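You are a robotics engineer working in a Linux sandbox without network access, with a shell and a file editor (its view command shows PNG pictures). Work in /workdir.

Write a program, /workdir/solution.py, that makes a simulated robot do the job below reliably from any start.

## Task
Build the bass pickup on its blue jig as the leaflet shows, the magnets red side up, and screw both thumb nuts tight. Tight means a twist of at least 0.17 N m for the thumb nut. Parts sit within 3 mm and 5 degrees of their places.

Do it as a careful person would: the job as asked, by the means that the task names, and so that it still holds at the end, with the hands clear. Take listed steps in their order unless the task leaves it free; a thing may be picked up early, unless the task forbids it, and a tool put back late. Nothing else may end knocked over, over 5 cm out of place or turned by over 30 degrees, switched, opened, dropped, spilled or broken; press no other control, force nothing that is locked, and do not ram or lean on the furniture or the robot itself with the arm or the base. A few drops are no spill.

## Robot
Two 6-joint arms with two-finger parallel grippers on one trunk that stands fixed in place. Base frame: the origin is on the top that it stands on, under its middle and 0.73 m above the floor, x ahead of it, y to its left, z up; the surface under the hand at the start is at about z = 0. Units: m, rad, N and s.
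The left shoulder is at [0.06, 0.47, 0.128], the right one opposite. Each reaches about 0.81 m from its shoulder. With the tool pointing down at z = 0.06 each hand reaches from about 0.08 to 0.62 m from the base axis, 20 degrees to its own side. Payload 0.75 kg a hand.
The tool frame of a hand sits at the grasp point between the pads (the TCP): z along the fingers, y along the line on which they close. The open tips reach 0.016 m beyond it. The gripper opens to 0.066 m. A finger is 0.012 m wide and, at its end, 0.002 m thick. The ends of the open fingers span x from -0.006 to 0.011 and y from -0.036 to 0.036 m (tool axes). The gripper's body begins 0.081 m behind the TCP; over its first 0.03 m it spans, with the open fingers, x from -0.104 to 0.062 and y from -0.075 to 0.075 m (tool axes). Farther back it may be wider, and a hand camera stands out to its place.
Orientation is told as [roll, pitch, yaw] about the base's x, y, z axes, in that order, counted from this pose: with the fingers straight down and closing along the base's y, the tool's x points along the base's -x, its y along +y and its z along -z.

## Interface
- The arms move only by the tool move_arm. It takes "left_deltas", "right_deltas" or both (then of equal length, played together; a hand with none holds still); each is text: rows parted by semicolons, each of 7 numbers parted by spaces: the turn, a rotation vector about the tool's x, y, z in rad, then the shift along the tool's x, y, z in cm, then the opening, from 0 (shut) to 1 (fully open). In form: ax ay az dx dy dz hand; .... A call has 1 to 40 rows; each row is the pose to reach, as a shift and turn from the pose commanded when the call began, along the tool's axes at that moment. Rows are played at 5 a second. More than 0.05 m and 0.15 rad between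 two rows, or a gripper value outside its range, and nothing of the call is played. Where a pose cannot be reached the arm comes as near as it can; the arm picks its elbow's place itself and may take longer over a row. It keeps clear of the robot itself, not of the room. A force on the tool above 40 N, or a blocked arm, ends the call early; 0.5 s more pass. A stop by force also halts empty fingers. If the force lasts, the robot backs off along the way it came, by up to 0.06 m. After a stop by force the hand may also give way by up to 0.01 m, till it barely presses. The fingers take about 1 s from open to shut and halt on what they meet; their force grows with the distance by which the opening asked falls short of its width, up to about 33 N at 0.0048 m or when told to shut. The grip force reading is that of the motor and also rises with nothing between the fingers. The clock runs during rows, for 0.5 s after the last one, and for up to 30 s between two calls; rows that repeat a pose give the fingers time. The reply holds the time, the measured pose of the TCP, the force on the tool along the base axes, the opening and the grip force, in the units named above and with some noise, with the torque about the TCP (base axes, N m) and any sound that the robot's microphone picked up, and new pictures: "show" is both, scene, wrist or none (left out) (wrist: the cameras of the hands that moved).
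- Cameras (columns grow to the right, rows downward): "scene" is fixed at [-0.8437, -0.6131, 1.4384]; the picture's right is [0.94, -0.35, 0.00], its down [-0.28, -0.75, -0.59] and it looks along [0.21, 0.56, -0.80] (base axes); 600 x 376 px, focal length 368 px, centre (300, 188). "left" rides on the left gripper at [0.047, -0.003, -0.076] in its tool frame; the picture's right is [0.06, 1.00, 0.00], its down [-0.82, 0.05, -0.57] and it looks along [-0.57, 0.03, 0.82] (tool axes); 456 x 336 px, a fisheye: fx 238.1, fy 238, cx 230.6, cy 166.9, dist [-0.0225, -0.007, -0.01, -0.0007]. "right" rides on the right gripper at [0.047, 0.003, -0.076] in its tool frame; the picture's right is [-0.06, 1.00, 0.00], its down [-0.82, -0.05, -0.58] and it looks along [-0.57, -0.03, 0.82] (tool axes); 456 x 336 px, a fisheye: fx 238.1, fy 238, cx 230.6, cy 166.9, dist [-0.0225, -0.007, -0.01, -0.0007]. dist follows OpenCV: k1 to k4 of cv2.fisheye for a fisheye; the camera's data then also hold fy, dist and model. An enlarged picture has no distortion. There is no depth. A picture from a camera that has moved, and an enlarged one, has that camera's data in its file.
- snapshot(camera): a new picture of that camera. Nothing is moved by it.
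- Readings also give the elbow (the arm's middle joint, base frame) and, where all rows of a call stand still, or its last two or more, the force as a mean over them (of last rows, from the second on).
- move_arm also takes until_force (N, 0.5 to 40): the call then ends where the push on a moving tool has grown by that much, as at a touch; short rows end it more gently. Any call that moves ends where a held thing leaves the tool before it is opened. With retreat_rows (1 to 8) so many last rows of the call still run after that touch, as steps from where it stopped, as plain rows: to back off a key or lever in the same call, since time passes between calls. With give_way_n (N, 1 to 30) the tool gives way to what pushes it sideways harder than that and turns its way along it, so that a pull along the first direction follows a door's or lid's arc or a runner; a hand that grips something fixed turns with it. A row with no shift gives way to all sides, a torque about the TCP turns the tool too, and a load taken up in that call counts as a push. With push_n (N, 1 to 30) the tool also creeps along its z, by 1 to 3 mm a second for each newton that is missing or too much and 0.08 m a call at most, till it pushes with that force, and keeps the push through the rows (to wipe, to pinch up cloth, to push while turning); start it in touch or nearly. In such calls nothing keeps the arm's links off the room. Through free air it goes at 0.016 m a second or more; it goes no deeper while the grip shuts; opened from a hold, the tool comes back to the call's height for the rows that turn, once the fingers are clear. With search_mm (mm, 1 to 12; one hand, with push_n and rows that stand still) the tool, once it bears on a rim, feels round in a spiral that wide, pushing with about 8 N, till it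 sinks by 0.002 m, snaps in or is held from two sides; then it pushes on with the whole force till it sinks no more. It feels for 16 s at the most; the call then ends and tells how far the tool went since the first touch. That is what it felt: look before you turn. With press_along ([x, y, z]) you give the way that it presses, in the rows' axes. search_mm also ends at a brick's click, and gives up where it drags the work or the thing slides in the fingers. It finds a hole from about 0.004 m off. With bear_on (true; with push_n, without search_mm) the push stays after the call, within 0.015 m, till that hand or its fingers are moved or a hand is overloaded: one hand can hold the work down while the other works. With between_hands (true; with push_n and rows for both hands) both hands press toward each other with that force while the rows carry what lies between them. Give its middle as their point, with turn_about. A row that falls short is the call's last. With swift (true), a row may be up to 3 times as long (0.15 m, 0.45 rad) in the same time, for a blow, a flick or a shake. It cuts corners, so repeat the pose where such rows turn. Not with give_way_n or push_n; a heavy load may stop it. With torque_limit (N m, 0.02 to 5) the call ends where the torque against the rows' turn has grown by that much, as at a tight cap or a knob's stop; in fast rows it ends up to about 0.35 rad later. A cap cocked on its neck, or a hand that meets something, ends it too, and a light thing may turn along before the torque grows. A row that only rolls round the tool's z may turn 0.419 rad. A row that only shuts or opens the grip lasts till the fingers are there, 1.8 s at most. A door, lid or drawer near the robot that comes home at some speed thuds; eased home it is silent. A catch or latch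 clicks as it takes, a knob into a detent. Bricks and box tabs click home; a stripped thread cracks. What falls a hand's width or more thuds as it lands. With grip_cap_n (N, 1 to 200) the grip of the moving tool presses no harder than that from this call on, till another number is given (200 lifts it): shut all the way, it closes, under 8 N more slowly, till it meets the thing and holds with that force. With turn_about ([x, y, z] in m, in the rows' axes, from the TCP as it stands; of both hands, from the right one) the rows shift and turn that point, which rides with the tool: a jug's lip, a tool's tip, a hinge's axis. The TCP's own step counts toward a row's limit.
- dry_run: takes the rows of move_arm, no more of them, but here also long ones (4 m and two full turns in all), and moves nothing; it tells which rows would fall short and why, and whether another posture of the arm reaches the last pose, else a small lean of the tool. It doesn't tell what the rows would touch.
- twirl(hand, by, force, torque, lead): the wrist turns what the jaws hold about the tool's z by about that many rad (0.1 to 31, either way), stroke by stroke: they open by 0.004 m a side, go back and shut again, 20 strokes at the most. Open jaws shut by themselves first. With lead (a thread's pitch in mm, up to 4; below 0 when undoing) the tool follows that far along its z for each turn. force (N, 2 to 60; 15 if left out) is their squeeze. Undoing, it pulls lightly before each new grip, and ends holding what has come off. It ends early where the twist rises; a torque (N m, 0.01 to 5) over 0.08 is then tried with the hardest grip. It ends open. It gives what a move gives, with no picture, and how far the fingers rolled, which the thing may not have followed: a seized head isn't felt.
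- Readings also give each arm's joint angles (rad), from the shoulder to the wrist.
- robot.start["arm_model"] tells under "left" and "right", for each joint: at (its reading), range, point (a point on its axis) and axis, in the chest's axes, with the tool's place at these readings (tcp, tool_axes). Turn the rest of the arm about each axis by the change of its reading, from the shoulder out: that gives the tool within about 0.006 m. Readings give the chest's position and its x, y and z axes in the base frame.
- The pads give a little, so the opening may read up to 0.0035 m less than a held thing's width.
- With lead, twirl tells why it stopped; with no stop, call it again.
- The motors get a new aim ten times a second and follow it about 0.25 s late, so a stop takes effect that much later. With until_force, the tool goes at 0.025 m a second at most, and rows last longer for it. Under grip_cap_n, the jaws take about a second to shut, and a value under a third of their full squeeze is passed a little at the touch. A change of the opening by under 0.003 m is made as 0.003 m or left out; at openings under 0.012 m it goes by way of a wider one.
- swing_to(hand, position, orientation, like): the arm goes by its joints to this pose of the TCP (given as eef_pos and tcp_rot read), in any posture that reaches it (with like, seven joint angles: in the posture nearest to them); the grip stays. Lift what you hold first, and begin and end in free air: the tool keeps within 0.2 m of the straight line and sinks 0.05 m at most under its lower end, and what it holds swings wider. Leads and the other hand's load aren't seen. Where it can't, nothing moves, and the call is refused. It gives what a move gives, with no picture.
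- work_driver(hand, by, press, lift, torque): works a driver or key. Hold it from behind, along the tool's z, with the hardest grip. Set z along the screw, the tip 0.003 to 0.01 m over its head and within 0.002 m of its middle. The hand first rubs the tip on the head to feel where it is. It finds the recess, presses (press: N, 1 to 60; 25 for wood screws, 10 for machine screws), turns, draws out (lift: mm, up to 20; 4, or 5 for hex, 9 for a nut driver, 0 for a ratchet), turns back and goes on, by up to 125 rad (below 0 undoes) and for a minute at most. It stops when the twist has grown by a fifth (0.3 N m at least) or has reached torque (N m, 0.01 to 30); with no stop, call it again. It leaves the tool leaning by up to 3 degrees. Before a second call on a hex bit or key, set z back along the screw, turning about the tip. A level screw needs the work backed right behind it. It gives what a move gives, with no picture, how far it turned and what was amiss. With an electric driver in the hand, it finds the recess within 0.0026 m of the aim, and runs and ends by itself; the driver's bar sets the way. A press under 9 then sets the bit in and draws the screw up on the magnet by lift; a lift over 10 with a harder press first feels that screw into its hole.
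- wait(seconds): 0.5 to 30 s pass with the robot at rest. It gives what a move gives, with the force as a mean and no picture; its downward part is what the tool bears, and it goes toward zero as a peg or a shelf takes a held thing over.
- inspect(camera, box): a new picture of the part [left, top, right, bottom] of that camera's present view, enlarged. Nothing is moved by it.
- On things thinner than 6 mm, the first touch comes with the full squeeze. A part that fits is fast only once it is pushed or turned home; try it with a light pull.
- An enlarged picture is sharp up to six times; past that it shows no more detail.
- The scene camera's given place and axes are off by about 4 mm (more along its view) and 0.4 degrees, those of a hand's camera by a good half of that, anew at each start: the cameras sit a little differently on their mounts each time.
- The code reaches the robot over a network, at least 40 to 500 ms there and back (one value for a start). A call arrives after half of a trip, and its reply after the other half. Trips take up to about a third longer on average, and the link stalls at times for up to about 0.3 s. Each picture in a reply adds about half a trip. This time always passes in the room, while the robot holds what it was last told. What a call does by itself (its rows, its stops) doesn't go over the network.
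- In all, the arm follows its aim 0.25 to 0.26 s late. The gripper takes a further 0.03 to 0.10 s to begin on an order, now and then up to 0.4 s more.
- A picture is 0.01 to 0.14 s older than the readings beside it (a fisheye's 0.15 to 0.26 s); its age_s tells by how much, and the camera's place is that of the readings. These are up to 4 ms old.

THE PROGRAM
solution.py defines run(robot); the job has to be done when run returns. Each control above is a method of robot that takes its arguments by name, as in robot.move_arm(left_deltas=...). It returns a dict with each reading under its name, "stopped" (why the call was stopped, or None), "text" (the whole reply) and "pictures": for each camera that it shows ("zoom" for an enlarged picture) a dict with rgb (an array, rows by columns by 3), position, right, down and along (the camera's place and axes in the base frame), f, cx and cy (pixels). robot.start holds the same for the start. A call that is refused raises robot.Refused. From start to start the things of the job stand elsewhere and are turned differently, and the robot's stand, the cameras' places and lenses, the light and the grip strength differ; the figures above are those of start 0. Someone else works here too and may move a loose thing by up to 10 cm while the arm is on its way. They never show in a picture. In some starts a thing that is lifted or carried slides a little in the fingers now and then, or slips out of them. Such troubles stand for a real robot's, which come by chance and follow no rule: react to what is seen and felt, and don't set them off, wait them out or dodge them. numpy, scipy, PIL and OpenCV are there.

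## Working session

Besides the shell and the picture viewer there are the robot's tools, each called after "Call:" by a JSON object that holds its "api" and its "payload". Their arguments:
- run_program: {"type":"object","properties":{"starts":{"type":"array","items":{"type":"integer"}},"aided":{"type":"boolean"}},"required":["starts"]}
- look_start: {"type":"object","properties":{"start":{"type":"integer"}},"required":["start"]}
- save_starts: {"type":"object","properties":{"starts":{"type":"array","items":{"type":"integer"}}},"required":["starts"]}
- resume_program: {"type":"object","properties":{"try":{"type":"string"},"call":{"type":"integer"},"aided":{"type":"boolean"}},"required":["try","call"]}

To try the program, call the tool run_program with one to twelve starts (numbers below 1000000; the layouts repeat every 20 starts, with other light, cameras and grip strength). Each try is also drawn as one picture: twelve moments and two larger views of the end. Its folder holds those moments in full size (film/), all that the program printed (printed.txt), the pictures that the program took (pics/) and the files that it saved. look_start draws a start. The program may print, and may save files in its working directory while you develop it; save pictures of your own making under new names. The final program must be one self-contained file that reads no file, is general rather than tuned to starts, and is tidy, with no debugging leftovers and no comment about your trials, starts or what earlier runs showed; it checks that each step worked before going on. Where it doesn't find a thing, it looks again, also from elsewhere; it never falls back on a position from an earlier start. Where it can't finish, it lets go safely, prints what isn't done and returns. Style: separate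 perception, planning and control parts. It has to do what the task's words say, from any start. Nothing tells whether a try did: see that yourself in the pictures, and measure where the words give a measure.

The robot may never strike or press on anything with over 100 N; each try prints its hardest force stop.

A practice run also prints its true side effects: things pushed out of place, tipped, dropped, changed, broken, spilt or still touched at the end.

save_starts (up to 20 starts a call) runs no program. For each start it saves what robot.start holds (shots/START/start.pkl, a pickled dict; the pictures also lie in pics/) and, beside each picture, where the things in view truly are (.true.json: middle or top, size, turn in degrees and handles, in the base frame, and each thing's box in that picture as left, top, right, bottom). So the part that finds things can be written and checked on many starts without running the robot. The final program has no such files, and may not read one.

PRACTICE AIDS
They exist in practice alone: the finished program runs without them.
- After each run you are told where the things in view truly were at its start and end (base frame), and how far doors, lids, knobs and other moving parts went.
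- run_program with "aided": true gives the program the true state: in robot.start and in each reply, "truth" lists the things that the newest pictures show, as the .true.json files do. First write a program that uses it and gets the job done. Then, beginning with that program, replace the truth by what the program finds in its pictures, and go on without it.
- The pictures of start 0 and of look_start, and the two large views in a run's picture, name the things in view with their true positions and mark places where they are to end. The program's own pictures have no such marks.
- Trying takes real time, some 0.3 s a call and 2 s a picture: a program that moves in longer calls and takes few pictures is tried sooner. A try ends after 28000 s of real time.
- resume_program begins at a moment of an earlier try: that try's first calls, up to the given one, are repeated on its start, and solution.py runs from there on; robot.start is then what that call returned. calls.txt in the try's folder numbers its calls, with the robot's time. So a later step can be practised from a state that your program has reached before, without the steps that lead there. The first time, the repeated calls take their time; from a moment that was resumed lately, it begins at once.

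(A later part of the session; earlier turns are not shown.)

```bash
cd /workdir; cat src/70_job*
```

```text
# ======================================================================================
# The job
# ======================================================================================

class Fitting:
    """A held part on its way into its seat. Heights count from where it is to sit."""

    ABOVE = 2.2 * MM

    def __init__(self, arm, scout, move):
        self.arm, self.scout, self.move, self.seat = arm, scout, move, move.seat
        self.jig, self.held = scout.bench.jig, inverse(move.grasp.tool)
        self.offset = inverse(self.jig) @ move.place.pose
        self.look(5 * MM)

    def look(self, span):
        self.jig, self.held = self.scout.sight_fit(self.arm, self.seat, self.jig, self.held, span)

    def tool_at(self, height):
        return self.jig @ shift(z=height) @ self.offset @ inverse(self.held)

    def height(self):
        return (inverse(self.jig) @ self.arm.tool @ self.held)[2, 3] - self.offset[2, 3]

    def lowest_height(self):
        """The height at which the part is home or the fingers can follow no farther."""
        planned = self.move.place.drop + (self.offset @ self.move.grasp.tool)[2, 3]
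        return max(self.seat.thread, planned - (self.offset @ inverse(self.held))[2, 3])

    def is_down(self):
        say("  in", self.height() * 1e3, self.lowest_height() * 1e3, difference(self.tool_at(self.height()), self.arm.tool) * 1e3)  # dev
        return self.height() < self.lowest_height() + 1.5 * MM

    def has_entered(self):
        """Whether both of the part's ends are in their guides."""
        slope = (inverse(self.jig) @ self.arm.tool @ self.held)[2, 0]
        return self.height() + abs(slope) * 0.8 * self.seat.shape.radius < self.seat.entry - 2 * MM

    def line_up(self):
        """Brings the part just above its guide, so that the shoulder alone can lower it in."""
        arm, shape = self.arm, self.seat.shape
        arm.straight(self.tool_at(self.seat.entry + self.ABOVE + 1 * MM), 5 * MM, free=self.height() > self.seat.entry)
        self.look(1.5 * MM)
        q = arm.linkage.joints_for(self.tool_at(self.seat.entry))
        if q is not None:
            foot = carry(self.held, (0, 0, shape.lowest(np.eye(4))))
            above = arm.linkage.true_tool(q + arm.shoulder_turn(self.ABOVE))
            arm.settle(above, foot, 0.6 * MM, 1.2 * MM, 0.3 * MM / shape.radius, 6)

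    def lower(self):
        """Lowers the part, feeling for the way where it is held up; tells whether it went in."""
        arm = self.arm
        if gap(arm.tool, self.tool_at(self.height())) > 4 * MM:
            return False
        arm.dip(self.height() - max(self.lowest_height() - 2 * MM, self.seat.entry - 5 * MM))
        for _ in range(6):
            before = self.height()
            if not self.is_down():
                arm.straight(raised(arm.tool, -12 * MM), 4 * MM)
            if not self.is_down() and self.height() > before - 7 * MM:
                arm.feel_in(-self.jig[:3, 2], 3 * MM, 5)
                if not self.is_down():
                    self.look(5 * MM)
                    if not self.has_entered() or self.height() > before - 1 * MM:
                        return False
            if self.is_down():
                return True
        return False


class Screwing:
    """A thumb nut on its stud, run down in long strokes of the wrist and tightened in short ones."""

    OPENING = 36 * MM
    DEPTH = 8 * MM              # how far the fingers reach down the nut's head
    SNUG, TIGHT = 0.08, 0.24    # N m

    def __init__(self, arm, scout, fitting):
        self.arm, self.scout = arm, scout
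        self.seat_height = carry(fitting.jig, fitting.seat.offset[:3, 3])[2]
        self.nut = level(fitting.jig @ shift(z=fitting.seat.thread) @ fitting.seat.offset)

    def height(self):
        return self.nut[2, 3] - self.seat_height

    def take_hold(self, roll_back, offset):
        """Lets go, turns the hand back and grips the nut anew, so far off the wrist's axis."""
        arm = self.arm
        arm.relax(self.OPENING)
        arm.roll(-roll_back, 0.4)
        for _ in range(3):
            nut = self.scout.sight_nut(arm, self.nut)
            if nut is not None:
                self.nut = nut
                target = shift(*nut[:3, 3]) @ rot_z(heading(arm.tool) + np.pi) @ pose(TOOL_DOWN) @ shift(-offset, 0, self.DEPTH - FINGERTIP[2])
                arm.settle(target, FINGERTIP, 0.8 * MM, 0.9 * MM, 0.2, 4)
                arm.grip(0)
                return arm.holds(TWIRLING_GRASP.width)
            arm.roll(0.6, 0.4)
        return False

    def run_down(self):
        """Turns the nut till it bears on the cover; where it binds early, it is turned back first."""
        arm = self.arm
        for _ in range(14):
            if not self.take_hold(2 * np.pi, 0.4 * MM):
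                return False
            if not arm.roll(2 * np.pi, 0.35, torque_limit=self.SNUG):
                arm.ease()
                if self.height() < 3 * MM:
                    return True
                arm.roll(-np.pi, 0.35)
        return False

    def tighten(self):
        """Twists the nut, held in the middle of the pads, till the torque is reached twice running."""
        arm, reached = self.arm, 0
        for _ in range(6):
            if not self.take_hold(1.2, FINGERTIP[0]):
                return False
            arm.swivel(self.nut[:3, 3], -1.0, torque_limit=self.TIGHT)
            reached += arm.met_torque()
            arm.ease()
            if reached == 2:
                return True
        return False


class Builder:
    """Fills the seats one by one, checking each step and trying anew where one fails."""

    ATTEMPTS = 10

    def __init__(self, robot):
        self.robot = robot
        self.crew = Crew(robot)
        self.bench, self.planner = self.crew.bench, self.crew.planner
        self.scout = Scout(self.crew)

    def prepare(self):
        self.scout.calibrate()
        self.scout.survey([FRAME, COVER, PLATE, COIL, MAGNET, NUT, POLE])

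    def fill(self, seat):
        for attempt in range(self.ATTEMPTS):
            self.planner.unrest = 0.15 * attempt
            part, move = self._next_move(seat, attempt)
            say("MOVE", seat.shape.name, attempt, part.middle * 1e3, describe(self, move))  # dev
            arm = self.crew.arms[move.linkage]
            if not self._pick(arm, part, move):
                continue
            if move.seat is None:
                self._set_down(arm, part.shape, move)
            elif self._build_in(arm, move):
                self.bench.built.append(seat)
                return
        raise Failure("the %s did not go in" % seat.shape.name)

    def _next_move(self, seat, attempt):
        """The handiest loose part for the seat and its move; the bench is searched while there is none."""
        place = carry(self.bench.jig, seat.offset[:3, 3])
        for stagger in (0.05, -0.05, 0.0, None):
            parts = [part for part in self.bench.loose if part.shape is seat.shape]
            parts.sort(key=lambda part: turns_needed(part.shape, part.pose) + np.linalg.norm(part.middle - place))
            for part in parts:
                move = self.planner.plan(part, seat)
                if move:
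                    return part, move
                self.scout.forget(part)
            if stagger is not None:
                self.scout.survey([seat.shape], stagger, self.bench.safe_height())
        raise Failure("no %s was found where a hand can take it" % seat.shape.name)

    # ---- taking and putting down ----

    def _pick(self, arm, part, move):
        """Looks at the part from close by, takes it and lifts it."""
        shape, grasp, m = part.shape, move.grasp, move.pick.pose
        standoff = arm.linkage.joints_for(m @ grasp.tool @ shift(z=-STANDOFF))
        if not self.crew.travel(arm, standoff, move.pick.opening):
            return False
        found = self.scout.sight_part(arm, part, m)
        if found is None:
            self.scout.forget(part)
            self.scout.search_around(shape, part.middle, 0.11)
            return False
        part.pose = self.bench.grounded(shape, found.pose)
        change = difference(m, part.pose)
        if np.linalg.norm(change[:3]) > 6 * MM or np.linalg.norm(change[3:]) > 8 * DEG:
            return False
        target = found.pose @ grasp.tool
        yaw = 0.1 if shape.is_round else 0.02
        above = target @ shift(z=-7 * MM)
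        arm.straight(above, free=True)
        arm.settle(above, FINGERTIP, 1.2 * MM, 2 * MM, yaw, 4)
        arm.straight(target, 5 * MM)
        arm.settle(target, FINGERTIP, 0.9 * MM, 0.6 * MM, yaw, 5)
        if gap(arm.tool @ shift(*FINGERTIP), target @ shift(*FINGERTIP)) < 2.5 * MM:
            arm.grip(0)
            say("  gripped", arm.width * 1e3, arm.reply[arm.side + "_grip_force"], difference(target, arm.tool) * 1e3)  # dev
            if arm.holds(grasp.width):
                self.bench.loose.remove(part)
                arm.straight(raised(arm.tool, self.bench.lift_for(part)), 7 * MM)
                return self._still_holds(arm, shape, grasp)
            arm.grip(move.pick.opening)
        arm.straight(target @ shift(z=-STANDOFF))
        return False

    def _still_holds(self, arm, shape, grasp):
        """Whether the part is still in the hand; if not, it is looked for below."""
        if arm.holds(grasp.width):
            return True
        say("  LOST", arm.width * 1e3)  # dev
        self.scout.search_around(shape, carry(arm.tool, FINGERTIP), 0.11, self.bench.safe_height())
        return False

    def _carry(self, arm, shape, grasp, tool):
        for _ in range(3):
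            arrived = self.crew.travel(arm, arm.linkage.joints_for(tool), load=Thing(shape, inverse(grasp.tool)))
            if not self._still_holds(arm, shape, grasp):
                return False
            if arrived:
                break
        return True

    def _let_go(self, arm, opening):
        arm.relax(opening)
        arm.straight(arm.tool @ shift(z=-STANDOFF), 7 * MM)

    def _set_down(self, arm, shape, move):
        """Stands the held part on a free spot."""
        m, grasp = move.place.pose, move.grasp
        if not self._carry(arm, shape, grasp, raised(m @ grasp.tool, 12 * MM)):
            return
        held = inverse(grasp.tool)
        held = self.scout.sight_held(arm.look_at(carry(arm.tool @ held, shape.corners), 8 * MM), shape, held, 5 * MM)
        above = raised(m @ inverse(held), 4 * MM)
        arm.straight(above, 5 * MM, free=True)
        arm.settle(above, held[:3, 3], 3 * MM, 1.5 * MM, 0.1, 3)
        for _ in range(4):
            height = arm.tool[2, 3]
            arm.dip(2.5 * MM)
            if height - arm.tool[2, 3] < 1.2 * MM:
                break
        say("  set down", (arm.tool @ held)[:3, 3] * 1e3, m[:3, 3] * 1e3)  # dev
        self.bench.loose.append(Thing(shape, self.bench.grounded(shape, shape.squared(arm.tool @ held))))
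        self._let_go(arm, move.place.opening)

    # ---- building in ----

    def _build_in(self, arm, move):
        """Carries the held part to its seat, sets it in and checks that it sits there."""
        seat, grasp = move.seat, move.grasp
        if not self._carry(arm, seat.shape, grasp, raised(move.place.pose @ grasp.tool, seat.entry + HOVER)):
            return False
        fitting = Fitting(arm, self.scout, move)
        for _ in range(6):
            fitting.line_up()
            if not self._still_holds(arm, seat.shape, grasp):
                return False
            if fitting.lower():
                break
        else:
            arm.straight(raised(arm.tool, seat.entry + HOVER - fitting.height()), 5 * MM)
            self._set_down(arm, seat.shape, replace(move, place=move.pick))
            return False
        if seat.shape is NUT:
            return self._screw_on(arm, fitting)
        self._let_go(arm, move.place.opening)
        return self._sits(arm, seat, fitting.jig, fitting.offset)

    def _sits(self, arm, seat, jig, offset):
        """Whether the part sits in its seat; if not, it is put on the list of loose parts."""
        place = carry(jig, offset[:3, 3])
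        for yaw in (0.0, 1.57, -1.57, None):
            found = self.scout.sight_seated(arm, seat, jig, offset)
            if found:
                off = difference(offset, found.pose)
                if np.hypot(*off[:2]) < 2.5 * MM and off[2] < 1.5 * MM and np.linalg.norm(off[3:]) < 3 * DEG:
                    return True
            if yaw is not None:
                self.crew.travel(arm, self.planner.viewpoint(arm.linkage, place, 0.15, yaw), arm.FULL_WIDTH)
        if found:
            self.bench.loose.append(Thing(seat.shape, self.bench.jig @ found.pose))
        else:
            self.scout.search_around(seat.shape, place, 0.06, self.bench.safe_height())
        return False

    def _screw_on(self, arm, fitting):
        screwing = Screwing(arm, self.scout, fitting)
        tight = screwing.run_down() and screwing.tighten()
        self._let_go(arm, screwing.OPENING)
        return tight

    def finish(self):
        for arm in self.crew.arms.values():
            self.crew.park(arm)


def run(robot):
    builder = Builder(robot)
    try:
        builder.prepare()
        for seat in SEATS:
            builder.fill(seat)
    except Failure as failure:
        print("Not finished:", failure)
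    builder.finish()
```

```bash
cd /workdir; cat src/60_scout* src/35_calib*
```

```text
# ======================================================================================
# Finding things with the hand cameras
# ======================================================================================

class Failure(Exception):
    """The job cannot go on."""


class Scout:
    """Calibrates the arms and keeps the bench's list of things up to date."""

    SURVEY_BOX = (130, 0, 330, 170)
    FINGER_BOX = (150, 100, 310, 240)
    # Views for the calibration: distance, and yaw and pitch of the left hand (the right one mirrors it).
    LANDMARK_VIEWS = ((0.2, 0, 0.3), (0.21, 1.3, 0), (0.26, -0.6, -0.3), (0.18, -1.57, 0), (0.26, -1.57, 0.35), (0.2, -2.9, 0))
    JIG_VIEWS = ((0.22, -2.6, 0), (0.2, -1.57, -0.15), (0.22, -0.6, -0.3))
    SURE = 0.38

    def __init__(self, crew):
        self.crew, self.bench, self.planner = crew, crew.bench, crew.planner
        self.refuted = []

    # ---- calibration ----

    def calibrate(self):
        """Each arm views its fingers, a flat landmark on its side and the jig from several postures."""
        calibration = Calibration(list(self.crew.arms))
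        for arm, landmark in zip(self.crew.arms.values(), (FRAME, HOLDER)):
            self._view_landmark(calibration, arm, landmark, self.LANDMARK_VIEWS)
            view = arm.photograph(self.FINGER_BOX)
            calibration.add(view, acquire(view, fingers(view.width), view.tool, 8 * MM))
            self._view_landmark(calibration, arm, JIG, self.JIG_VIEWS)
        jig = calibration.places[JIG]
        self.bench.jig = jig if jig[0, 1] > 0 else jig @ rot_z(np.pi)
        self.bench.fixed = [Thing(HOLDER, calibration.places[HOLDER])]
        say("calibrated", [(s.name, m[:3, 3] * 1e3) for s, m in calibration.places.items()], [k.errors * 1e3 for k in self.crew.arms])  # dev

    def _view_landmark(self, calibration, arm, shape, stances):
        """Adds the views to the calibration; starts over if they do not agree, as when the thing was moved."""
        side = np.sign(arm.linkage.shoulder[1])
        for attempt in range(4):
            kept = len(calibration.records)
            known = shape in calibration.places
            if not known and not self._spot_landmark(calibration, arm, shape, attempt):
                continue
            for distance, yaw, pitch in stances:
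                m = calibration.places[shape]
                if self.crew.travel(arm, self.planner.viewpoint(arm.linkage, m[:3, 3], distance, side * yaw, pitch), 0.04):
                    view = arm.look_at(carry(m, shape.corners), 22 * MM)
                    found = self._fit_landmark(view, shape, m)
                    say(" landmark", shape.name, round(found.score, 2), difference(m, found.pose) * 1e3); show(view, found)  # dev
                    if found.score > 0.3:
                        calibration.add(view, found)
                        calibration.solve()
            if calibration.agreeing(kept) > len(stances) / 2:
                return
            del calibration.records[kept:]
            if not known:
                del calibration.places[shape]
        raise Failure("the %s was not found" % shape.name)

    def _spot_landmark(self, calibration, arm, shape, attempt):
        """Finds a landmark roughly, in one wide picture."""
        side = np.sign(arm.linkage.shoulder[1])
        x, y = ((0.3, 0.0), (0.36, 0.06), (0.26, -0.06), (0.33, 0.12))[attempt]
        target = np.array([x, side * (y + (0.06 if shape is JIG else 0.21)), BOARD_TOP])
        self.crew.travel(arm, self.planner.viewpoint(arm.linkage, target, 0.29, 0, row=85), 0.04)
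        view = arm.photograph((100, 0, 360, 190))
        foot = np.r_[0, 0, TOPS[shape] + shape.lowest(np.eye(4))]
        rough = search([view], shape, target * (1, 1, 0) + foot - (0.12, 0.14, 0), target * (1, 1, 0) + foot + (0.12, 0.14, 0), 4)
        found = max((self._fit_landmark(view, shape, level(s.pose)) for s in rough), key=lambda s: s.score, default=None)
        say(" spot", shape.name, [round(s.score, 2) for s in rough], found.score, found.pose[:3, 3] * 1e3); show(view, found)  # dev
        if found is None or found.score < 0.3:
            return False
        calibration.places[shape] = raised(level(found.pose), TOPS[shape] - found.pose[2, 3])
        return True

    @staticmethod
    def _fit_landmark(view, shape, m):
        """Fits a level landmark, trying several distances since the camera's height is not yet known."""
        starts = [shift(*share * (view.eye - m[:3, 3])) @ m for share in (0, -0.05, 0.05)]
        spread = np.r_[[0.02] * 3, [0.02 if shape is JIG else 0.1] * 3]
        return max((acquire(view, shape, start, 35 * MM, 0.14, spread=spread) for start in starts), key=lambda s: s.score)

    # ---- surveys ----

    def _views_of(self, stations, distance):
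        """A picture from each station: a point on the board and the yaw to look at it with."""
        views = []
        for target, yaw in stations:
            target = np.r_[target, BOARD_TOP]
            nearest = self.crew.arm_for(target)
            for arm in sorted(self.crew.arms.values(), key=lambda arm: arm is not nearest):
                if self.crew.travel(arm, self.planner.viewpoint(arm.linkage, target, distance, yaw, row=85), arm.FULL_WIDTH):
                    views.append(arm.photograph(self.SURVEY_BOX))
                    break
        return views

    def survey(self, shapes, stagger=0.0, height=21 * MM):
        """Looks over the whole bench for the parts of these shapes that are not accounted for."""
        x, y = self.bench.jig[:2, 3]
        columns = y + stagger + np.array([-0.35, -0.19, -0.03, 0.13, 0.29])
        stations = []
        for side in (columns[columns < 0], columns[columns >= 0][::-1]):
            facing = -np.sign(side[0]) * 3.0
            rows = [(x + dx + stagger / 3, column) for k, column in enumerate(side) for dx in (-0.08, 0.07)[::(-1) ** k]]
            stations += [(target, 0.0) for target in rows] + [(target, facing) for target in rows[::-1]]
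        views = self._views_of(stations, 0.29)
        self._take_stock(views, shapes, np.array([0.08, y - 0.47, 0]), np.array([x + 0.2, y + 0.42, height]))
        if not self.bench.free_spots:
            self.bench.free_spots = free_spots(views, self.bench.jig)

    def search_around(self, shape, place, span, height=21 * MM):
        """Looks for a part near a place, from all round."""
        side = -np.sign(self.crew.arm_for(place).linkage.shoulder[1])
        views = self._views_of([(place[:2], side * yaw) for yaw in (-1.4, 0, 1.5, 3.0)], 0.15 + 1.2 * span)
        self._take_stock(views, [shape], np.r_[place[:2] - span, 0], np.r_[place[:2] + span, height])

    def _take_stock(self, views, shapes, low, high):
        for shape in shapes:
            for lies in [[lie] for lie in shape.lies] if shape is POLE else [shape.lies]:
                missing = (sum(seat.shape is shape and seat not in self.bench.built for seat in SEATS)
                           - sum(part.shape is shape for part in self.bench.loose))
                if missing > 0 and views:
                    self._add_best(views, shape, lies, missing, low, high)

    def _add_best(self, views, shape, lies, missing, low, high):
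        for view in views:
            view.others = self.bench.things()
        sightings = search(views, shape, low, high, missing + 5, lies)
        for found in sightings:
            found.score -= 0.2 * sum(other.shape is shape and np.linalg.norm(other.middle - found.middle) < 6 * MM for other in self.refuted)
        say(" stock", shape.name, [(round(s.score, 2), *np.round(s.middle * 1e3).astype(int).tolist()) for s in sightings[:missing + 2]])  # dev
        for found in sorted(sightings, key=lambda found: -found.score):
            if missing and found.score > self.SURE and self.bench.elbowroom(found) > -2.5 * MM:
                found.pose = self.bench.grounded(shape, shape.squared(right_way_up(views, found).pose, 8 * DEG))
                self.bench.loose.append(found)
                missing -= 1

    def forget(self, part):
        self.bench.loose.remove(part)
        self.refuted.append(part)

    # ---- close looks ----

    def sight_part(self, arm, part, m):
        """A loose part as the hand sees it from close by, or None if it is not there."""
        shape = part.shape
        view = arm.look_at(carry(m, shape.corners), 8 * MM)
        view.others = self.bench.things(but=part)
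        swing = 0.0 if shape.is_round and abs(m[2, 2]) > 0.9 else 0.07
        found = acquire(view, shape, m, 7 * MM, swing, spread=spread_at(m, 6 * MM, 3 * MM, 0.08, 0.1), blur=3.0)
        flat = shape.squared(found.pose)
        if flat is not found.pose:
            found = fit([view], shape, flat, spread_at(flat, 2 * MM, 2 * MM, 0.006, 0.05), 0.6 * MM)
        if shape.doubles:
            found = right_way_up([view], found)
        say("  sight", shape.name, round(found.score, 2), found.count, difference(m, found.pose) * 1e3); show(view, found)  # dev
        return found if found.score > 0.3 and found.count > 20 else None

    def sight_stack(self, view, seat, jig, screens, span):
        """The jig's pose, judged by the part that guides this seat."""
        shape, offset = (JIG, np.eye(4)) if seat.guide is None else (seat.guide.shape, seat.guide.offset)
        view.others = self.bench.stack(jig, but=[seat.guide]) + screens
        spread = spread_at(jig, span, span / 2, 0.005, 0.015)
        found = acquire(view, shape, jig @ offset, span, spread=spread)
        say("  stack", shape.name, round(found.score, 2), found.count, difference(jig @ offset, found.pose) * 1e3)  # dev
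        self.last = found  # dev
        return found.pose @ inverse(offset) if found.score > 0.2 else jig

    def sight_held(self, view, shape, held, span):
        """The pose of the part in the hand, in the tool's frame."""
        view.others = []
        m = view.tool @ held
        spread = np.sqrt(np.r_[np.square([span, 0.5 * MM, span]) @ held[:3, :3] ** 2,
                               np.square([0.03, 30 * span, 0.03]) @ held[:3, :3] ** 2])
        found = acquire(view, shape, m, span, 60 * span, view.tool[:3, 1], spread)
        say("  held", shape.name, round(found.score, 2), found.count, difference(m, found.pose) * 1e3)  # dev
        self.last_held = found  # dev
        return inverse(view.tool) @ found.pose if found.score > 0.2 else held

    def sight_fit(self, arm, seat, jig, held, span):
        """The held part and its seat in one picture, so that the arm's own errors drop out."""
        view = arm.look_at(np.vstack([carry(arm.tool @ held, seat.shape.corners), self._surroundings(seat, jig)]), 3 * MM + span)
        held = self.sight_held(view, seat.shape, held, span)
        jig = self.sight_stack(view, seat, jig, [Thing(seat.shape, view.tool @ held)], span)
        show(view, self.last, self.last_held)  # dev
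        return jig, held

    @staticmethod
    def _surroundings(seat, jig):
        """What a picture has to show for the seat's guide to be found in it."""
        if seat.guide is None:
            return carry(jig, JIG.corners[JIG.corners[:, 0] * seat.offset[0, 3] >= 0])
        return carry(jig @ seat.offset, block(max(25 * MM, seat.shape.radius), 14 * MM, 0, -3 * MM))

    def sight_seated(self, arm, seat, jig, offset):
        """The part that was let go at its seat, with its pose on the jig; None if it does not show there."""
        shape = seat.shape
        view = arm.look_at(np.vstack([carry(jig @ offset, shape.corners), self._surroundings(seat, jig)]), 6 * MM)
        jig = self.sight_stack(view, seat, jig, [Thing(shape, jig @ offset)], 3 * MM)
        m = jig @ offset
        view.others = self.bench.stack(jig)
        spread = spread_at(m, 0.6 * MM, 3 * MM, 0.03, 0.015)
        heights = np.arange(0, seat.entry + 2 * MM, 2 * MM)
        found = max((fit([view], shape, raised(m, height), spread, 1.2 * MM) for height in heights), key=Sighting.support)
        say("  seated", shape.name, round(found.score, 2), found.count, difference(m, found.pose) * 1e3); show(view, self.last, found)  # dev
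        return replace(found, pose=inverse(jig) @ found.pose) if found.score > self.SURE else None

    def sight_nut(self, arm, m):
        """The nut on its stud, which was last seen at this pose; None if it does not show there."""
        view = arm.look_at(carry(m, NUT.corners), 8 * MM)
        view.others = self.bench.stack()
        spread = spread_at(m, 2 * MM, 3 * MM, 0.01, 0.015)
        found = max((acquire(view, NUT, raised(m, rise * MM), 3 * MM, spread=spread) for rise in (1, -1.5)), key=Sighting.support)
        say("  nut", round(found.score, 2), found.count, (found.pose - m)[:3, 3] * 1e3, "in tool", (inverse(arm.tool) @ found.pose)[:3, 3] * 1e3); show(view, found)  # dev
        return level(found.pose) if found.score > self.SURE else None


TOPS = {FRAME: BOARD_TOP + REST_HEIGHT + 8 * MM, HOLDER: HOLDER_TOP, JIG: JIG_TOP}


@dataclass
class Record:
    """A shape's pose in the frame of the camera that saw it."""
    view: View
    shape: Shape
    relative: np.ndarray
    weight: np.ndarray

    def miss(self, errors, places):
        """From where it is seen to where it is; the fingers are where the tool is."""
        tool = self.view.linkage.true_tool(self.view.q, errors)
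        return difference(tool @ self.view.linkage.true_mount(errors) @ self.relative, places.get(self.shape, tool))


class Calibration:
    """Finds the arms' errors from sightings of the fingers and of level things at rest."""

    FLOOR = np.diag(np.r_[[0.15 * MM] * 3, [1e-3] * 3] ** 2)

    def __init__(self, linkages):
        self.linkages = linkages
        self.records = []
        self.places = {}

    def add(self, view, sighting):
        weight = np.linalg.inv(np.linalg.cholesky(sighting.covariance / 4 + self.FLOOR))
        self.records.append(Record(view, sighting.shape, view.from_base @ sighting.pose, weight))

    def solve(self):
        """Sets the linkages' errors and refines the places, whose heights are taken as known."""
        size = len(Linkage.SPREAD) * len(self.linkages)

        def unpack(x):
            errors = Linkage.EXPECTED + x[:size].reshape(len(self.linkages), -1) * Linkage.SPREAD
            moves = x[size:].reshape(-1, 4) * (0.1, 0.1, 0.3 * MM, 0.5)
            places = {shape: shift(*move[:2], move[2] + TOPS[shape] - m[2, 3]) @ m @ rot_z(move[3])
                      for (shape, m), move in zip(self.places.items(), moves)}
            return dict(zip(self.linkages, errors)), places

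        def misses(x):
            errors, places = unpack(x)
            return np.concatenate([x] + [record.weight @ record.miss(errors[record.view.linkage], places)
                                         for record in self.records])

        x = least_squares(misses, np.zeros(size + 4 * len(self.places)), x_scale=20, max_nfev=4).x
        errors, self.places = unpack(least_squares(misses, x, loss="cauchy", f_scale=2.5, max_nfev=6).x)
        for linkage in self.linkages:
            linkage.errors = errors[linkage]

    def agreeing(self, first):
        """How many of the records from this one on fit the solution."""
        return sum(np.linalg.norm(record.miss(record.view.linkage.errors, self.places)[:3]) < 3 * MM
                   for record in self.records[first:])
```

```bash
cd /workdir; cat src/20_vision* src/25_search*
```

```text
# ======================================================================================
# Perception
# ======================================================================================

def camera_pose(picture):
    axes = np.array([picture["right"], picture["down"], picture["along"]]).T
    return pose(Rotation.from_matrix(axes).as_matrix(), picture["position"])


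class Lens:
    """Maps points in a camera's frame to pixels: a pinhole, or a fisheye if dist is given."""

    def __init__(self, picture):
        self.focal = picture["f"]
        self.centre = np.array([picture["cx"], picture["cy"]]) - 0.5
        self.dist = picture.get("dist")
        self.size = np.array(picture["rgb"].shape[1::-1])

    def pixels(self, points):
        if self.dist is None:
            return points[..., :2] / np.maximum(points[..., 2:], 1e-3) * self.focal + self.centre
        radius = np.hypot(points[..., 0], points[..., 1]) + 1e-12
        angle = np.arctan2(radius, points[..., 2])
        bent = angle * np.polyval(np.r_[self.dist[::-1], 1.0], angle ** 2)
        return points[..., :2] * (self.focal * bent / radius)[..., None] + self.centre

    def holds(self, pixels, border=2):
        return ((pixels >= border) & (pixels <= self.size - 1 - border)).all(axis=-1)


def sample(image, pixels):
    grid = pixels.astype(np.float32)
    values = cv2.remap(image, grid[..., 0], grid[..., 1], cv2.INTER_LINEAR, borderMode=cv2.BORDER_REPLICATE)
    return values.reshape(*pixels.shape[:-1], -1)


def grain_of(image, faint):
    """Each pixel's edge direction as (cos 2a, sin 2a), weighted by how clear the edge is."""
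    gx, gy = (np.atleast_3d(cv2.Sobel(image, cv2.CV_32F, *d, scale=1 / 8)) for d in ((1, 0), (0, 1)))
    doubled = np.dstack([(gx * gx - gy * gy).sum(axis=2), 2 * (gx * gy).sum(axis=2)])
    return doubled / ((gx * gx + gy * gy).sum(axis=2, keepdims=True) + (2 * faint) ** 2)


class Tones:
    """A picture prepared for finding edges: in all its colours, or by blueness alone."""

    def __init__(self, rgb, tone):
        image = cv2.GaussianBlur(16 * np.sqrt(rgb.astype(np.float32) + 6), (0, 0), 0.7)
        if tone == "blue":
            image = 200 * (image[..., 2:] - image[..., :1]) / image.mean(axis=2, keepdims=True)
        self.image = image
        self.faint = max(1.2, 1.1 * np.median(np.linalg.norm(image[:, 2:] - image[:, :-2], axis=2)))

    @cached_property
    def grain(self):
        return grain_of(self.image, self.faint)


class View:
    """A hand camera's picture, with the posture and finger opening it was taken at."""

    def __init__(self, picture, linkage, q, width):
        self.rgb = picture["rgb"]
        self.lens = Lens(picture)
        self.linkage, self.q, self.width = linkage, q, width
        self.tones = lru_cache(partial(Tones, self.rgb))
        self.others = []
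        self.locate()

    def locate(self):
        """Places the view by the present calibration."""
        self.tool = self.linkage.true_tool(self.q)
        self.camera = self.tool @ self.linkage.true_mount()
        self.from_base = inverse(self.camera)
        self.eye = self.camera[:3, 3]

    def pixels(self, points):
        return self.lens.pixels(carry(self.from_base, points))

    def _screens(self):
        return self.others + [Thing(fingers(self.width), self.tool)]

    def sees(self, points, past=None):
        """Which points are in the picture and not behind a finger or another known thing."""
        seen = self.lens.holds(self.pixels(points))
        if not seen.any():
            return seen
        rays = unit(points - self.eye)
        for thing in self._screens():
            middle = thing.middle - self.eye
            if thing.shape is not past and (rays @ middle).max() ** 2 > middle @ middle - thing.shape.radius ** 2:
                for planes in thing.shape.solids:
                    seen &= ~blocked(points, self.eye, moved_planes(thing.pose, planes), 0.4 * MM)
        return seen

    def uncovered(self):
        """A mask that is 1 away from the fingers and the known things."""
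        mask = np.ones(self.rgb.shape[:2], np.uint8)
        for thing in self._screens():
            for lump in thing.shape.lumps:
                points = carry(self.from_base @ thing.pose, lump)
                if points[:, 2].min() > 0.002:
                    cv2.fillConvexPoly(mask, cv2.convexHull(self.lens.pixels(points).round().astype(np.int32)), 0)
        return cv2.erode(mask, np.ones((9, 9)))

    def edges_of(self, shape, m):
        edges = shape.outline(carry(inverse(m), self.eye))
        return edges[self.sees(carry(m, edges[:, :3]), shape if shape.name == "fingers" else None)]

    def trace(self, edges, m):
        """Pixels of the edge samples, and the unit normals that point to their right."""
        at = self.pixels(carry(m, edges[:, :3]))
        along = unit(self.pixels(carry(m, edges[:, :3] + 1e-4 * edges[:, 3:6])) - at)
        return at, np.c_[-along[:, 1], along[:, 0]]

    def snap(self, shape, edges, m, reach):
        """Looks across each edge sample for the picture's edge: pixel, normal, clearness."""
        tones = self.tones(shape.tone)
        at, normal = self.trace(edges, m)
        along = np.c_[normal[:, 1], -normal[:, 0]]
        offsets = np.arange(-np.ceil(reach) - 1, np.ceil(reach) + 1.1, 0.5)
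        lines = at[:, None] + normal[:, None] * offsets[:, None]
        profile = sum(sample(tones.image, lines + k * along[:, None]) for k in (-1, 0, 1)) / 3
        change = (profile[:, 2:] - profile[:, :-2]) / tones.faint
        strength = np.linalg.norm(change, axis=2) * (edges[:, 6:7] * change.sum(axis=2) <= 0)
        before, here, after = strength[:, :-2], strength[:, 1:-1], strength[:, 2:]
        offsets = offsets[2:-2]
        peaks = here * ((here >= after) & (here > before))
        merit = peaks / (peaks + 4) * np.exp(-0.5 * (offsets / (0.7 * reach)) ** 2)
        best = (np.arange(len(edges)), np.argmax(merit, axis=1))
        bend = np.minimum(before[best] - 2 * here[best] + after[best], -1e-6)
        offset = offsets[best[1]] + np.clip(0.25 * (before[best] - after[best]) / bend, -0.25, 0.25)
        return at + normal * offset[:, None], normal, peaks[best]

    def scale_at(self, point):
        """Pixels per metre at this point."""
        return self.lens.focal / max(0.02, carry(self.from_base, point)[2])


@dataclass(eq=False)
class Sighting(Thing):
    """A shape's fitted pose, and the share of its visible edges that the pictures bear out."""
    score: float
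    count: int
    covariance: np.ndarray

    def support(self):
        return (self.score - 0.3) * self.count


def fit(views, shape, start, spread, reach=2 * MM, prior=None, shares=(1.0, 0.7, 0.45, 0.25, 0.0)):
    """Pulls a shape onto the pictures' edges. Spread: how far it may be from the prior, per axis."""
    prior = start if prior is None else prior
    spread = np.maximum(spread, 1e-6)
    m = start
    for share in shares:
        found = []
        for view in views:
            edges = view.edges_of(shape, m)
            if len(edges):
                span = np.clip(share * reach * view.scale_at(m[:3, 3]), 2.0, 40.0)
                found.append((view, edges, span, *view.snap(shape, edges, m, span)))
        if not found:
            return Sighting(shape, m, 0.0, 0, np.diag(spread ** 2))

        def misses(trial):
            return np.concatenate([((view.pixels(carry(trial, edges[:, :3])) - at) * normal).sum(axis=1)
                                   for view, edges, _, at, normal, _ in found])

        clear = np.concatenate([clearness for *_, clearness in found])
        trust = np.clip((clear - 1) / 3, 0, 1)
        softness = np.concatenate([np.full(len(edges), max(0.45, span / 5)) for _, edges, span, *_ in found])
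        miss = misses(m)
        slopes = np.array([(misses(m @ nudge(1e-5 * e)) - miss) / 1e-5 for e in np.eye(6)]).T
        away = difference(prior, m)
        step = np.zeros(6)
        for widen in (2.5, 1.5, 1.0, 1.0):
            weights = trust / (1 + ((miss + slopes @ step) / (widen * softness)) ** 2) ** 2 / (3 * softness) ** 2
            covariance = np.linalg.inv(slopes.T @ (weights[:, None] * slopes) + np.diag(spread ** -2.0))
            step = -covariance @ (slopes.T @ (weights * miss) + away / spread ** 2)
        m = m @ nudge(step)
    hits = np.clip(clear - 1, 0, 1) * np.exp(-0.5 * (misses(m) / 0.9) ** 2)
    return Sighting(shape, m, float(hits.mean()), len(hits), covariance)


def slide(view, shape, poses, span, blur=1.0):
    """Of these poses, each shifted across the picture by up to span, the one that suits it best."""
    scale = view.scale_at(poses[0][:3, 3])
    stride = max(1, int(blur))
    ticks = np.arange(-int(span * scale / stride), int(span * scale / stride) + 1) * stride
    border = ticks[-1] + 1
    grain = cv2.GaussianBlur(view.tones(shape.tone).grain, (0, 0), blur)
    grain = cv2.copyMakeBorder(grain, border, border, border, border, cv2.BORDER_CONSTANT)
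    best, best_pose = -np.inf, poses[0]
    for m in poses:
        edges = view.edges_of(shape, m)
        at, normal = view.trace(edges, m)
        merit = np.zeros((len(ticks), len(ticks)), np.float32)
        for (x, y), (nx, ny) in zip(np.round(at).astype(int) + 1, normal):
            patch = grain[y:y + 2 * border - 1:stride, x:x + 2 * border - 1:stride]
            merit += patch @ np.float32([nx * nx - ny * ny, 2 * nx * ny])
        row, column = np.unravel_index(np.argmax(merit), merit.shape)
        if merit[row, column] / (len(edges) + 30) > best:
            best = merit[row, column] / (len(edges) + 30)
            best_pose = shift(*view.camera[:3, :2] @ (ticks[column], ticks[row]) / scale) @ m
    return best_pose


LOOSE = np.r_[[0.02] * 3, [0.1] * 3]
ROUGH = np.r_[[4 * MM] * 3, [0.15] * 3]
CLOSE = np.r_[[0.7 * MM] * 3, [0.01] * 3]


def acquire(view, shape, rough, span, swing=0.0, axis=UP, spread=LOOSE, blur=2.0):
    """Fits a shape that may be off by this span, and by this swing about an axis."""
    turns = np.linspace(-swing, swing, 1 + 2 * round(swing / 0.035))
    slid = slide(view, shape, [shape.turned(rough, turn(a * axis @ rough[:3, :3])) for a in turns], span, blur)
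    reach = np.clip(7 / view.scale_at(slid[:3, 3]), 1.2 * MM, 3 * MM)
    return max((fit([view], shape, fit([view], shape, m, spread, reach).pose, spread, reach / 3) for m in (slid, rough)),
               key=Sighting.support)


def spread_at(m, along, height, tip, swing):
    """Spreads along and about a pose's own axes, from those along and about the base's."""
    return np.sqrt(np.r_[np.square([along, along, height]) @ m[:3, :3] ** 2, np.square([tip, tip, swing]) @ m[:3, :3] ** 2])


def redness(views, m):
    """How red the top of a magnet at this pose shows: 1 to -1 from each view that sees it."""
    points = carry(m, [(x * MM, 0, 0.1 * MM) for x in np.linspace(-14, 14, 15)])
    votes = 0.0
    for view in views:
        seen = view.sees(points)
        if unit(view.eye - m[:3, 3]) @ m[:3, 2] > 0.25 and seen.sum() > 3:
            red, green, blue = np.median(sample(view.rgb, view.pixels(points[seen])[None])[0], axis=0)
            votes += np.clip(8 * (red - max(green, blue)) / (red + 10) - 2.2, -1, 1)
    return votes


def right_way_up(views, found):
    """Of a sighting and its doubles, the one that the views bear out best."""
    shape = found.shape
    starts = [found.pose] + [shape.turned(found.pose, double) for double in shape.doubles]
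    if shape is MAGNET:
        return fit(views, shape, max(starts, key=partial(redness, views)), CLOSE, 0.6 * MM)
    return max((fit(views, shape, m, CLOSE, 0.5 * MM) for m in starts), key=Sighting.support)


class Relief:
    """The views' edges, gathered on a stack of level grids. What stands in a grid's plane
    falls on the same cells from every view, so a part's edges can be looked up there."""

    WAYS = 8

    def __init__(self, views, tone, low, high, cell):
        self.low, self.cell = np.array(low, float), cell
        self.steps = np.array([cell, cell, 2 * cell])
        nx, ny, nz = np.ceil((high - self.low) / self.steps).astype(int) + 1
        total = np.zeros((nz, nx, ny, 3), np.float32)
        for view in views:
            self._gather(view, tone, total)
        mean = total[..., :2] / (total[..., 2:] + 0.7)
        angles = 2 * np.pi * np.arange(self.WAYS) / self.WAYS
        self.layers = [(mean @ np.float32([np.cos(a), -np.sin(a)]) * 60).astype(np.int16) for a in angles]

    def _gather(self, view, tone, total):
        """Lays the view flat on the middle grid, and from there onto the others."""
        middle = self.low[2] + self.steps[2] * len(total) / 2
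        origin = view.eye[:2] - 0.3
        ticks = np.arange(0, 0.6, self.cell / 2)
        x, y = np.meshgrid(origin[0] + ticks, origin[1] + ticks, indexing="ij")
        pixels = view.pixels(np.dstack([x, y, np.full_like(x, middle)]))
        tones = view.tones(tone)
        open_ground = view.lens.holds(pixels, 4) & (sample(view.uncovered(), pixels)[..., 0] == 1)
        grain = grain_of(sample(tones.image, pixels), tones.faint) * open_ground[..., None]
        flat = np.dstack([2 * cv2.GaussianBlur(grain, (0, 0), 1.5), open_ground]).astype(np.float32)
        for k, layer in enumerate(total):
            scale = (view.eye[2] - middle) / (view.eye[2] - self.low[2] - k * self.steps[2])
            x0, y0 = (view.eye[:2] + scale * (self.low[:2] - view.eye[:2]) - origin) / (self.cell / 2)
            warp = np.array([[2 * scale, 0, y0], [0, 2 * scale, x0]])
            layer += cv2.warpAffine(flat, warp, layer.shape[1::-1], flags=cv2.INTER_LINEAR | cv2.WARP_INVERSE_MAP)

    def _stencil(self, shape, m):
        """Cells and directions of the edges that show from above; no one direction may outweigh the rest."""
        edges = [shape.outline(carry(inverse(m), UP))]
        if shape.is_round and abs(m[2, 2]) > 0.9:
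            edges += [circle(x, 0, z, radius, 12) for x, radius, top, bottom in shape.flanks
                      for z in np.arange(bottom, top - 2 * MM, 5 * MM)]
        edges = np.vstack(edges)
        along = edges[:, 3:6] @ m[:3, :3].T
        ways = np.round(np.arctan2(along[:, 1], along[:, 0]) * self.WAYS / np.pi) % self.WAYS
        stencil = np.c_[np.round(carry(m, edges[:, :3]) / self.steps), ways][np.abs(along[:, 2]) < 0.7].astype(int)
        stencil = stencil[np.unique(stencil // (2, 2, 1, 2), axis=0, return_index=True)[1]]
        groups = [stencil[stencil[:, 3] == way] for way in range(self.WAYS)]
        most = max(6, len(stencil) // 6)
        return np.vstack([group[::1 + len(group) // most] for group in groups])

    def match(self, shape, attitudes, rise):
        """Places for the shape, best first, with its lowest point up to rise above the lowest grid."""
        pad = int(shape.radius / self.cell) + 2
        depth, nx, ny = self.layers[0].shape
        best, which = np.zeros((nx - 2 * pad, ny - 2 * pad), np.float32), np.zeros((2, nx - 2 * pad, ny - 2 * pad), int)
        poses = [raised(m, -shape.lowest(m)) for m in (attitude @ shift(*-shape.middle) for attitude in attitudes)]
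        for index, m in enumerate(poses):
            stencil = self._stencil(shape, m)
            levels = min(int(rise / self.steps[2]) + 1, depth - stencil[:, 2].max())
            merit = np.zeros((levels, *best.shape), np.int16)
            for i, j, k, way in stencil:
                merit += self.layers[way][k:k + levels, pad + i:nx - pad + i, pad + j:ny - pad + j]
            top = merit.max(axis=0) / np.float32(len(stencil) + 10)
            better = top > best
            best[better], which[0, better], which[1, better] = top[better], index, merit[:, better].argmax(axis=0)
        peaks = np.argwhere((best == cv2.dilate(best, np.ones((7, 7)))) & (best > 0))
        peaks = peaks[np.argsort(-best[tuple(peaks.T)])[:200]]
        return [shift(*self.low + self.steps * (i + pad, j + pad, which[1, i, j])) @ poses[which[0, i, j]] for i, j in peaks]


def attitudes_of(shape, lies, cell):
    """Each way of lying, turned about the upright in steps of about a cell at the shape's ends."""
    count = int(np.pi * shape.radius / (1.6 * cell))
    attitudes = []
    for lie in lies:
        if shape.is_round and abs(lie[2, 2]) > 0.99:
            attitudes.append(lie)
        else:
            halves = 2 if shape is NUT else 1
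            attitudes += [rot_z(np.pi * k / count) @ lie for k in range(halves * count)]
    return attitudes


def examine(views, shape, start):
    """Fits a shape to all views that show it; each view is then scored with some slack of its own."""
    views = [view for view in views if len(view.edges_of(shape, start)) > 15]
    found = fit(views, shape, fit(views, shape, start, ROUGH, 2.5 * MM).pose, ROUGH, 1.2 * MM)
    apart = [fit([view], shape, found.pose, CLOSE, 0.8 * MM, shares=(1.0, 0.0)) for view in views]
    count = sum(sighting.count for sighting in apart)
    score = sum(sighting.score * sighting.count for sighting in apart) / (count + 20)
    return Sighting(shape, found.pose, score, count, found.covariance)


def search(views, shape, low, high, count, lies=None):
    """Sightings, best first, of a shape whose middle is over the box and whose foot is in it."""
    cell = float(np.clip(shape.radius / 20, 1.25 * MM, 2.5 * MM))
    lies = shape.lies if lies is None else lies
    tallest = max(np.ptp(carry(lie, shape.corners)[:, 2]) for lie in lies)
    border = np.array([1, 1, 0]) * (shape.radius + 3 * cell)
    relief = Relief(views, shape.tone, low - border, high + border + UP * tallest, cell)
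    starts = relief.match(shape, attitudes_of(shape, lies, cell), high[2] - low[2])
    free = (m for m in starts if all(clearance(Thing(shape, m), other) > -2.5 * MM for other in views[0].others))
    return sorted((examine(views, shape, m) for m in itertools.islice(free, count)), key=lambda found: -found.score)


def free_spots(views, jig):
    """Spots on the board near the jig where the views show no edges."""
    cell = 2 * MM
    x, y = np.meshgrid(np.arange(-0.25, 0.25, cell), np.arange(-0.15, 0.16, cell))
    points = carry(level(jig), np.dstack([x, y, np.full_like(x, BOARD_TOP - jig[2, 3])]))
    edgy, seen = np.zeros((2, *x.shape))
    for view in views:
        pixels, tones = view.pixels(points), view.tones("colour")
        inside = view.lens.holds(pixels, 4) & (sample(view.uncovered(), pixels)[..., 0] == 1)
        edgy += inside * (np.linalg.norm(grain_of(sample(tones.image, pixels), 2 * tones.faint), axis=2) > 0.5)
        seen += inside
    room = cell * cv2.distanceTransform(np.pad((seen > 1) & (edgy < 0.6 * seen), 1).astype(np.uint8), cv2.DIST_L2, 5)[1:-1, 1:-1]
    return list(points[::10, ::10][room[::10, ::10] > 22 * MM][:, :2])
```

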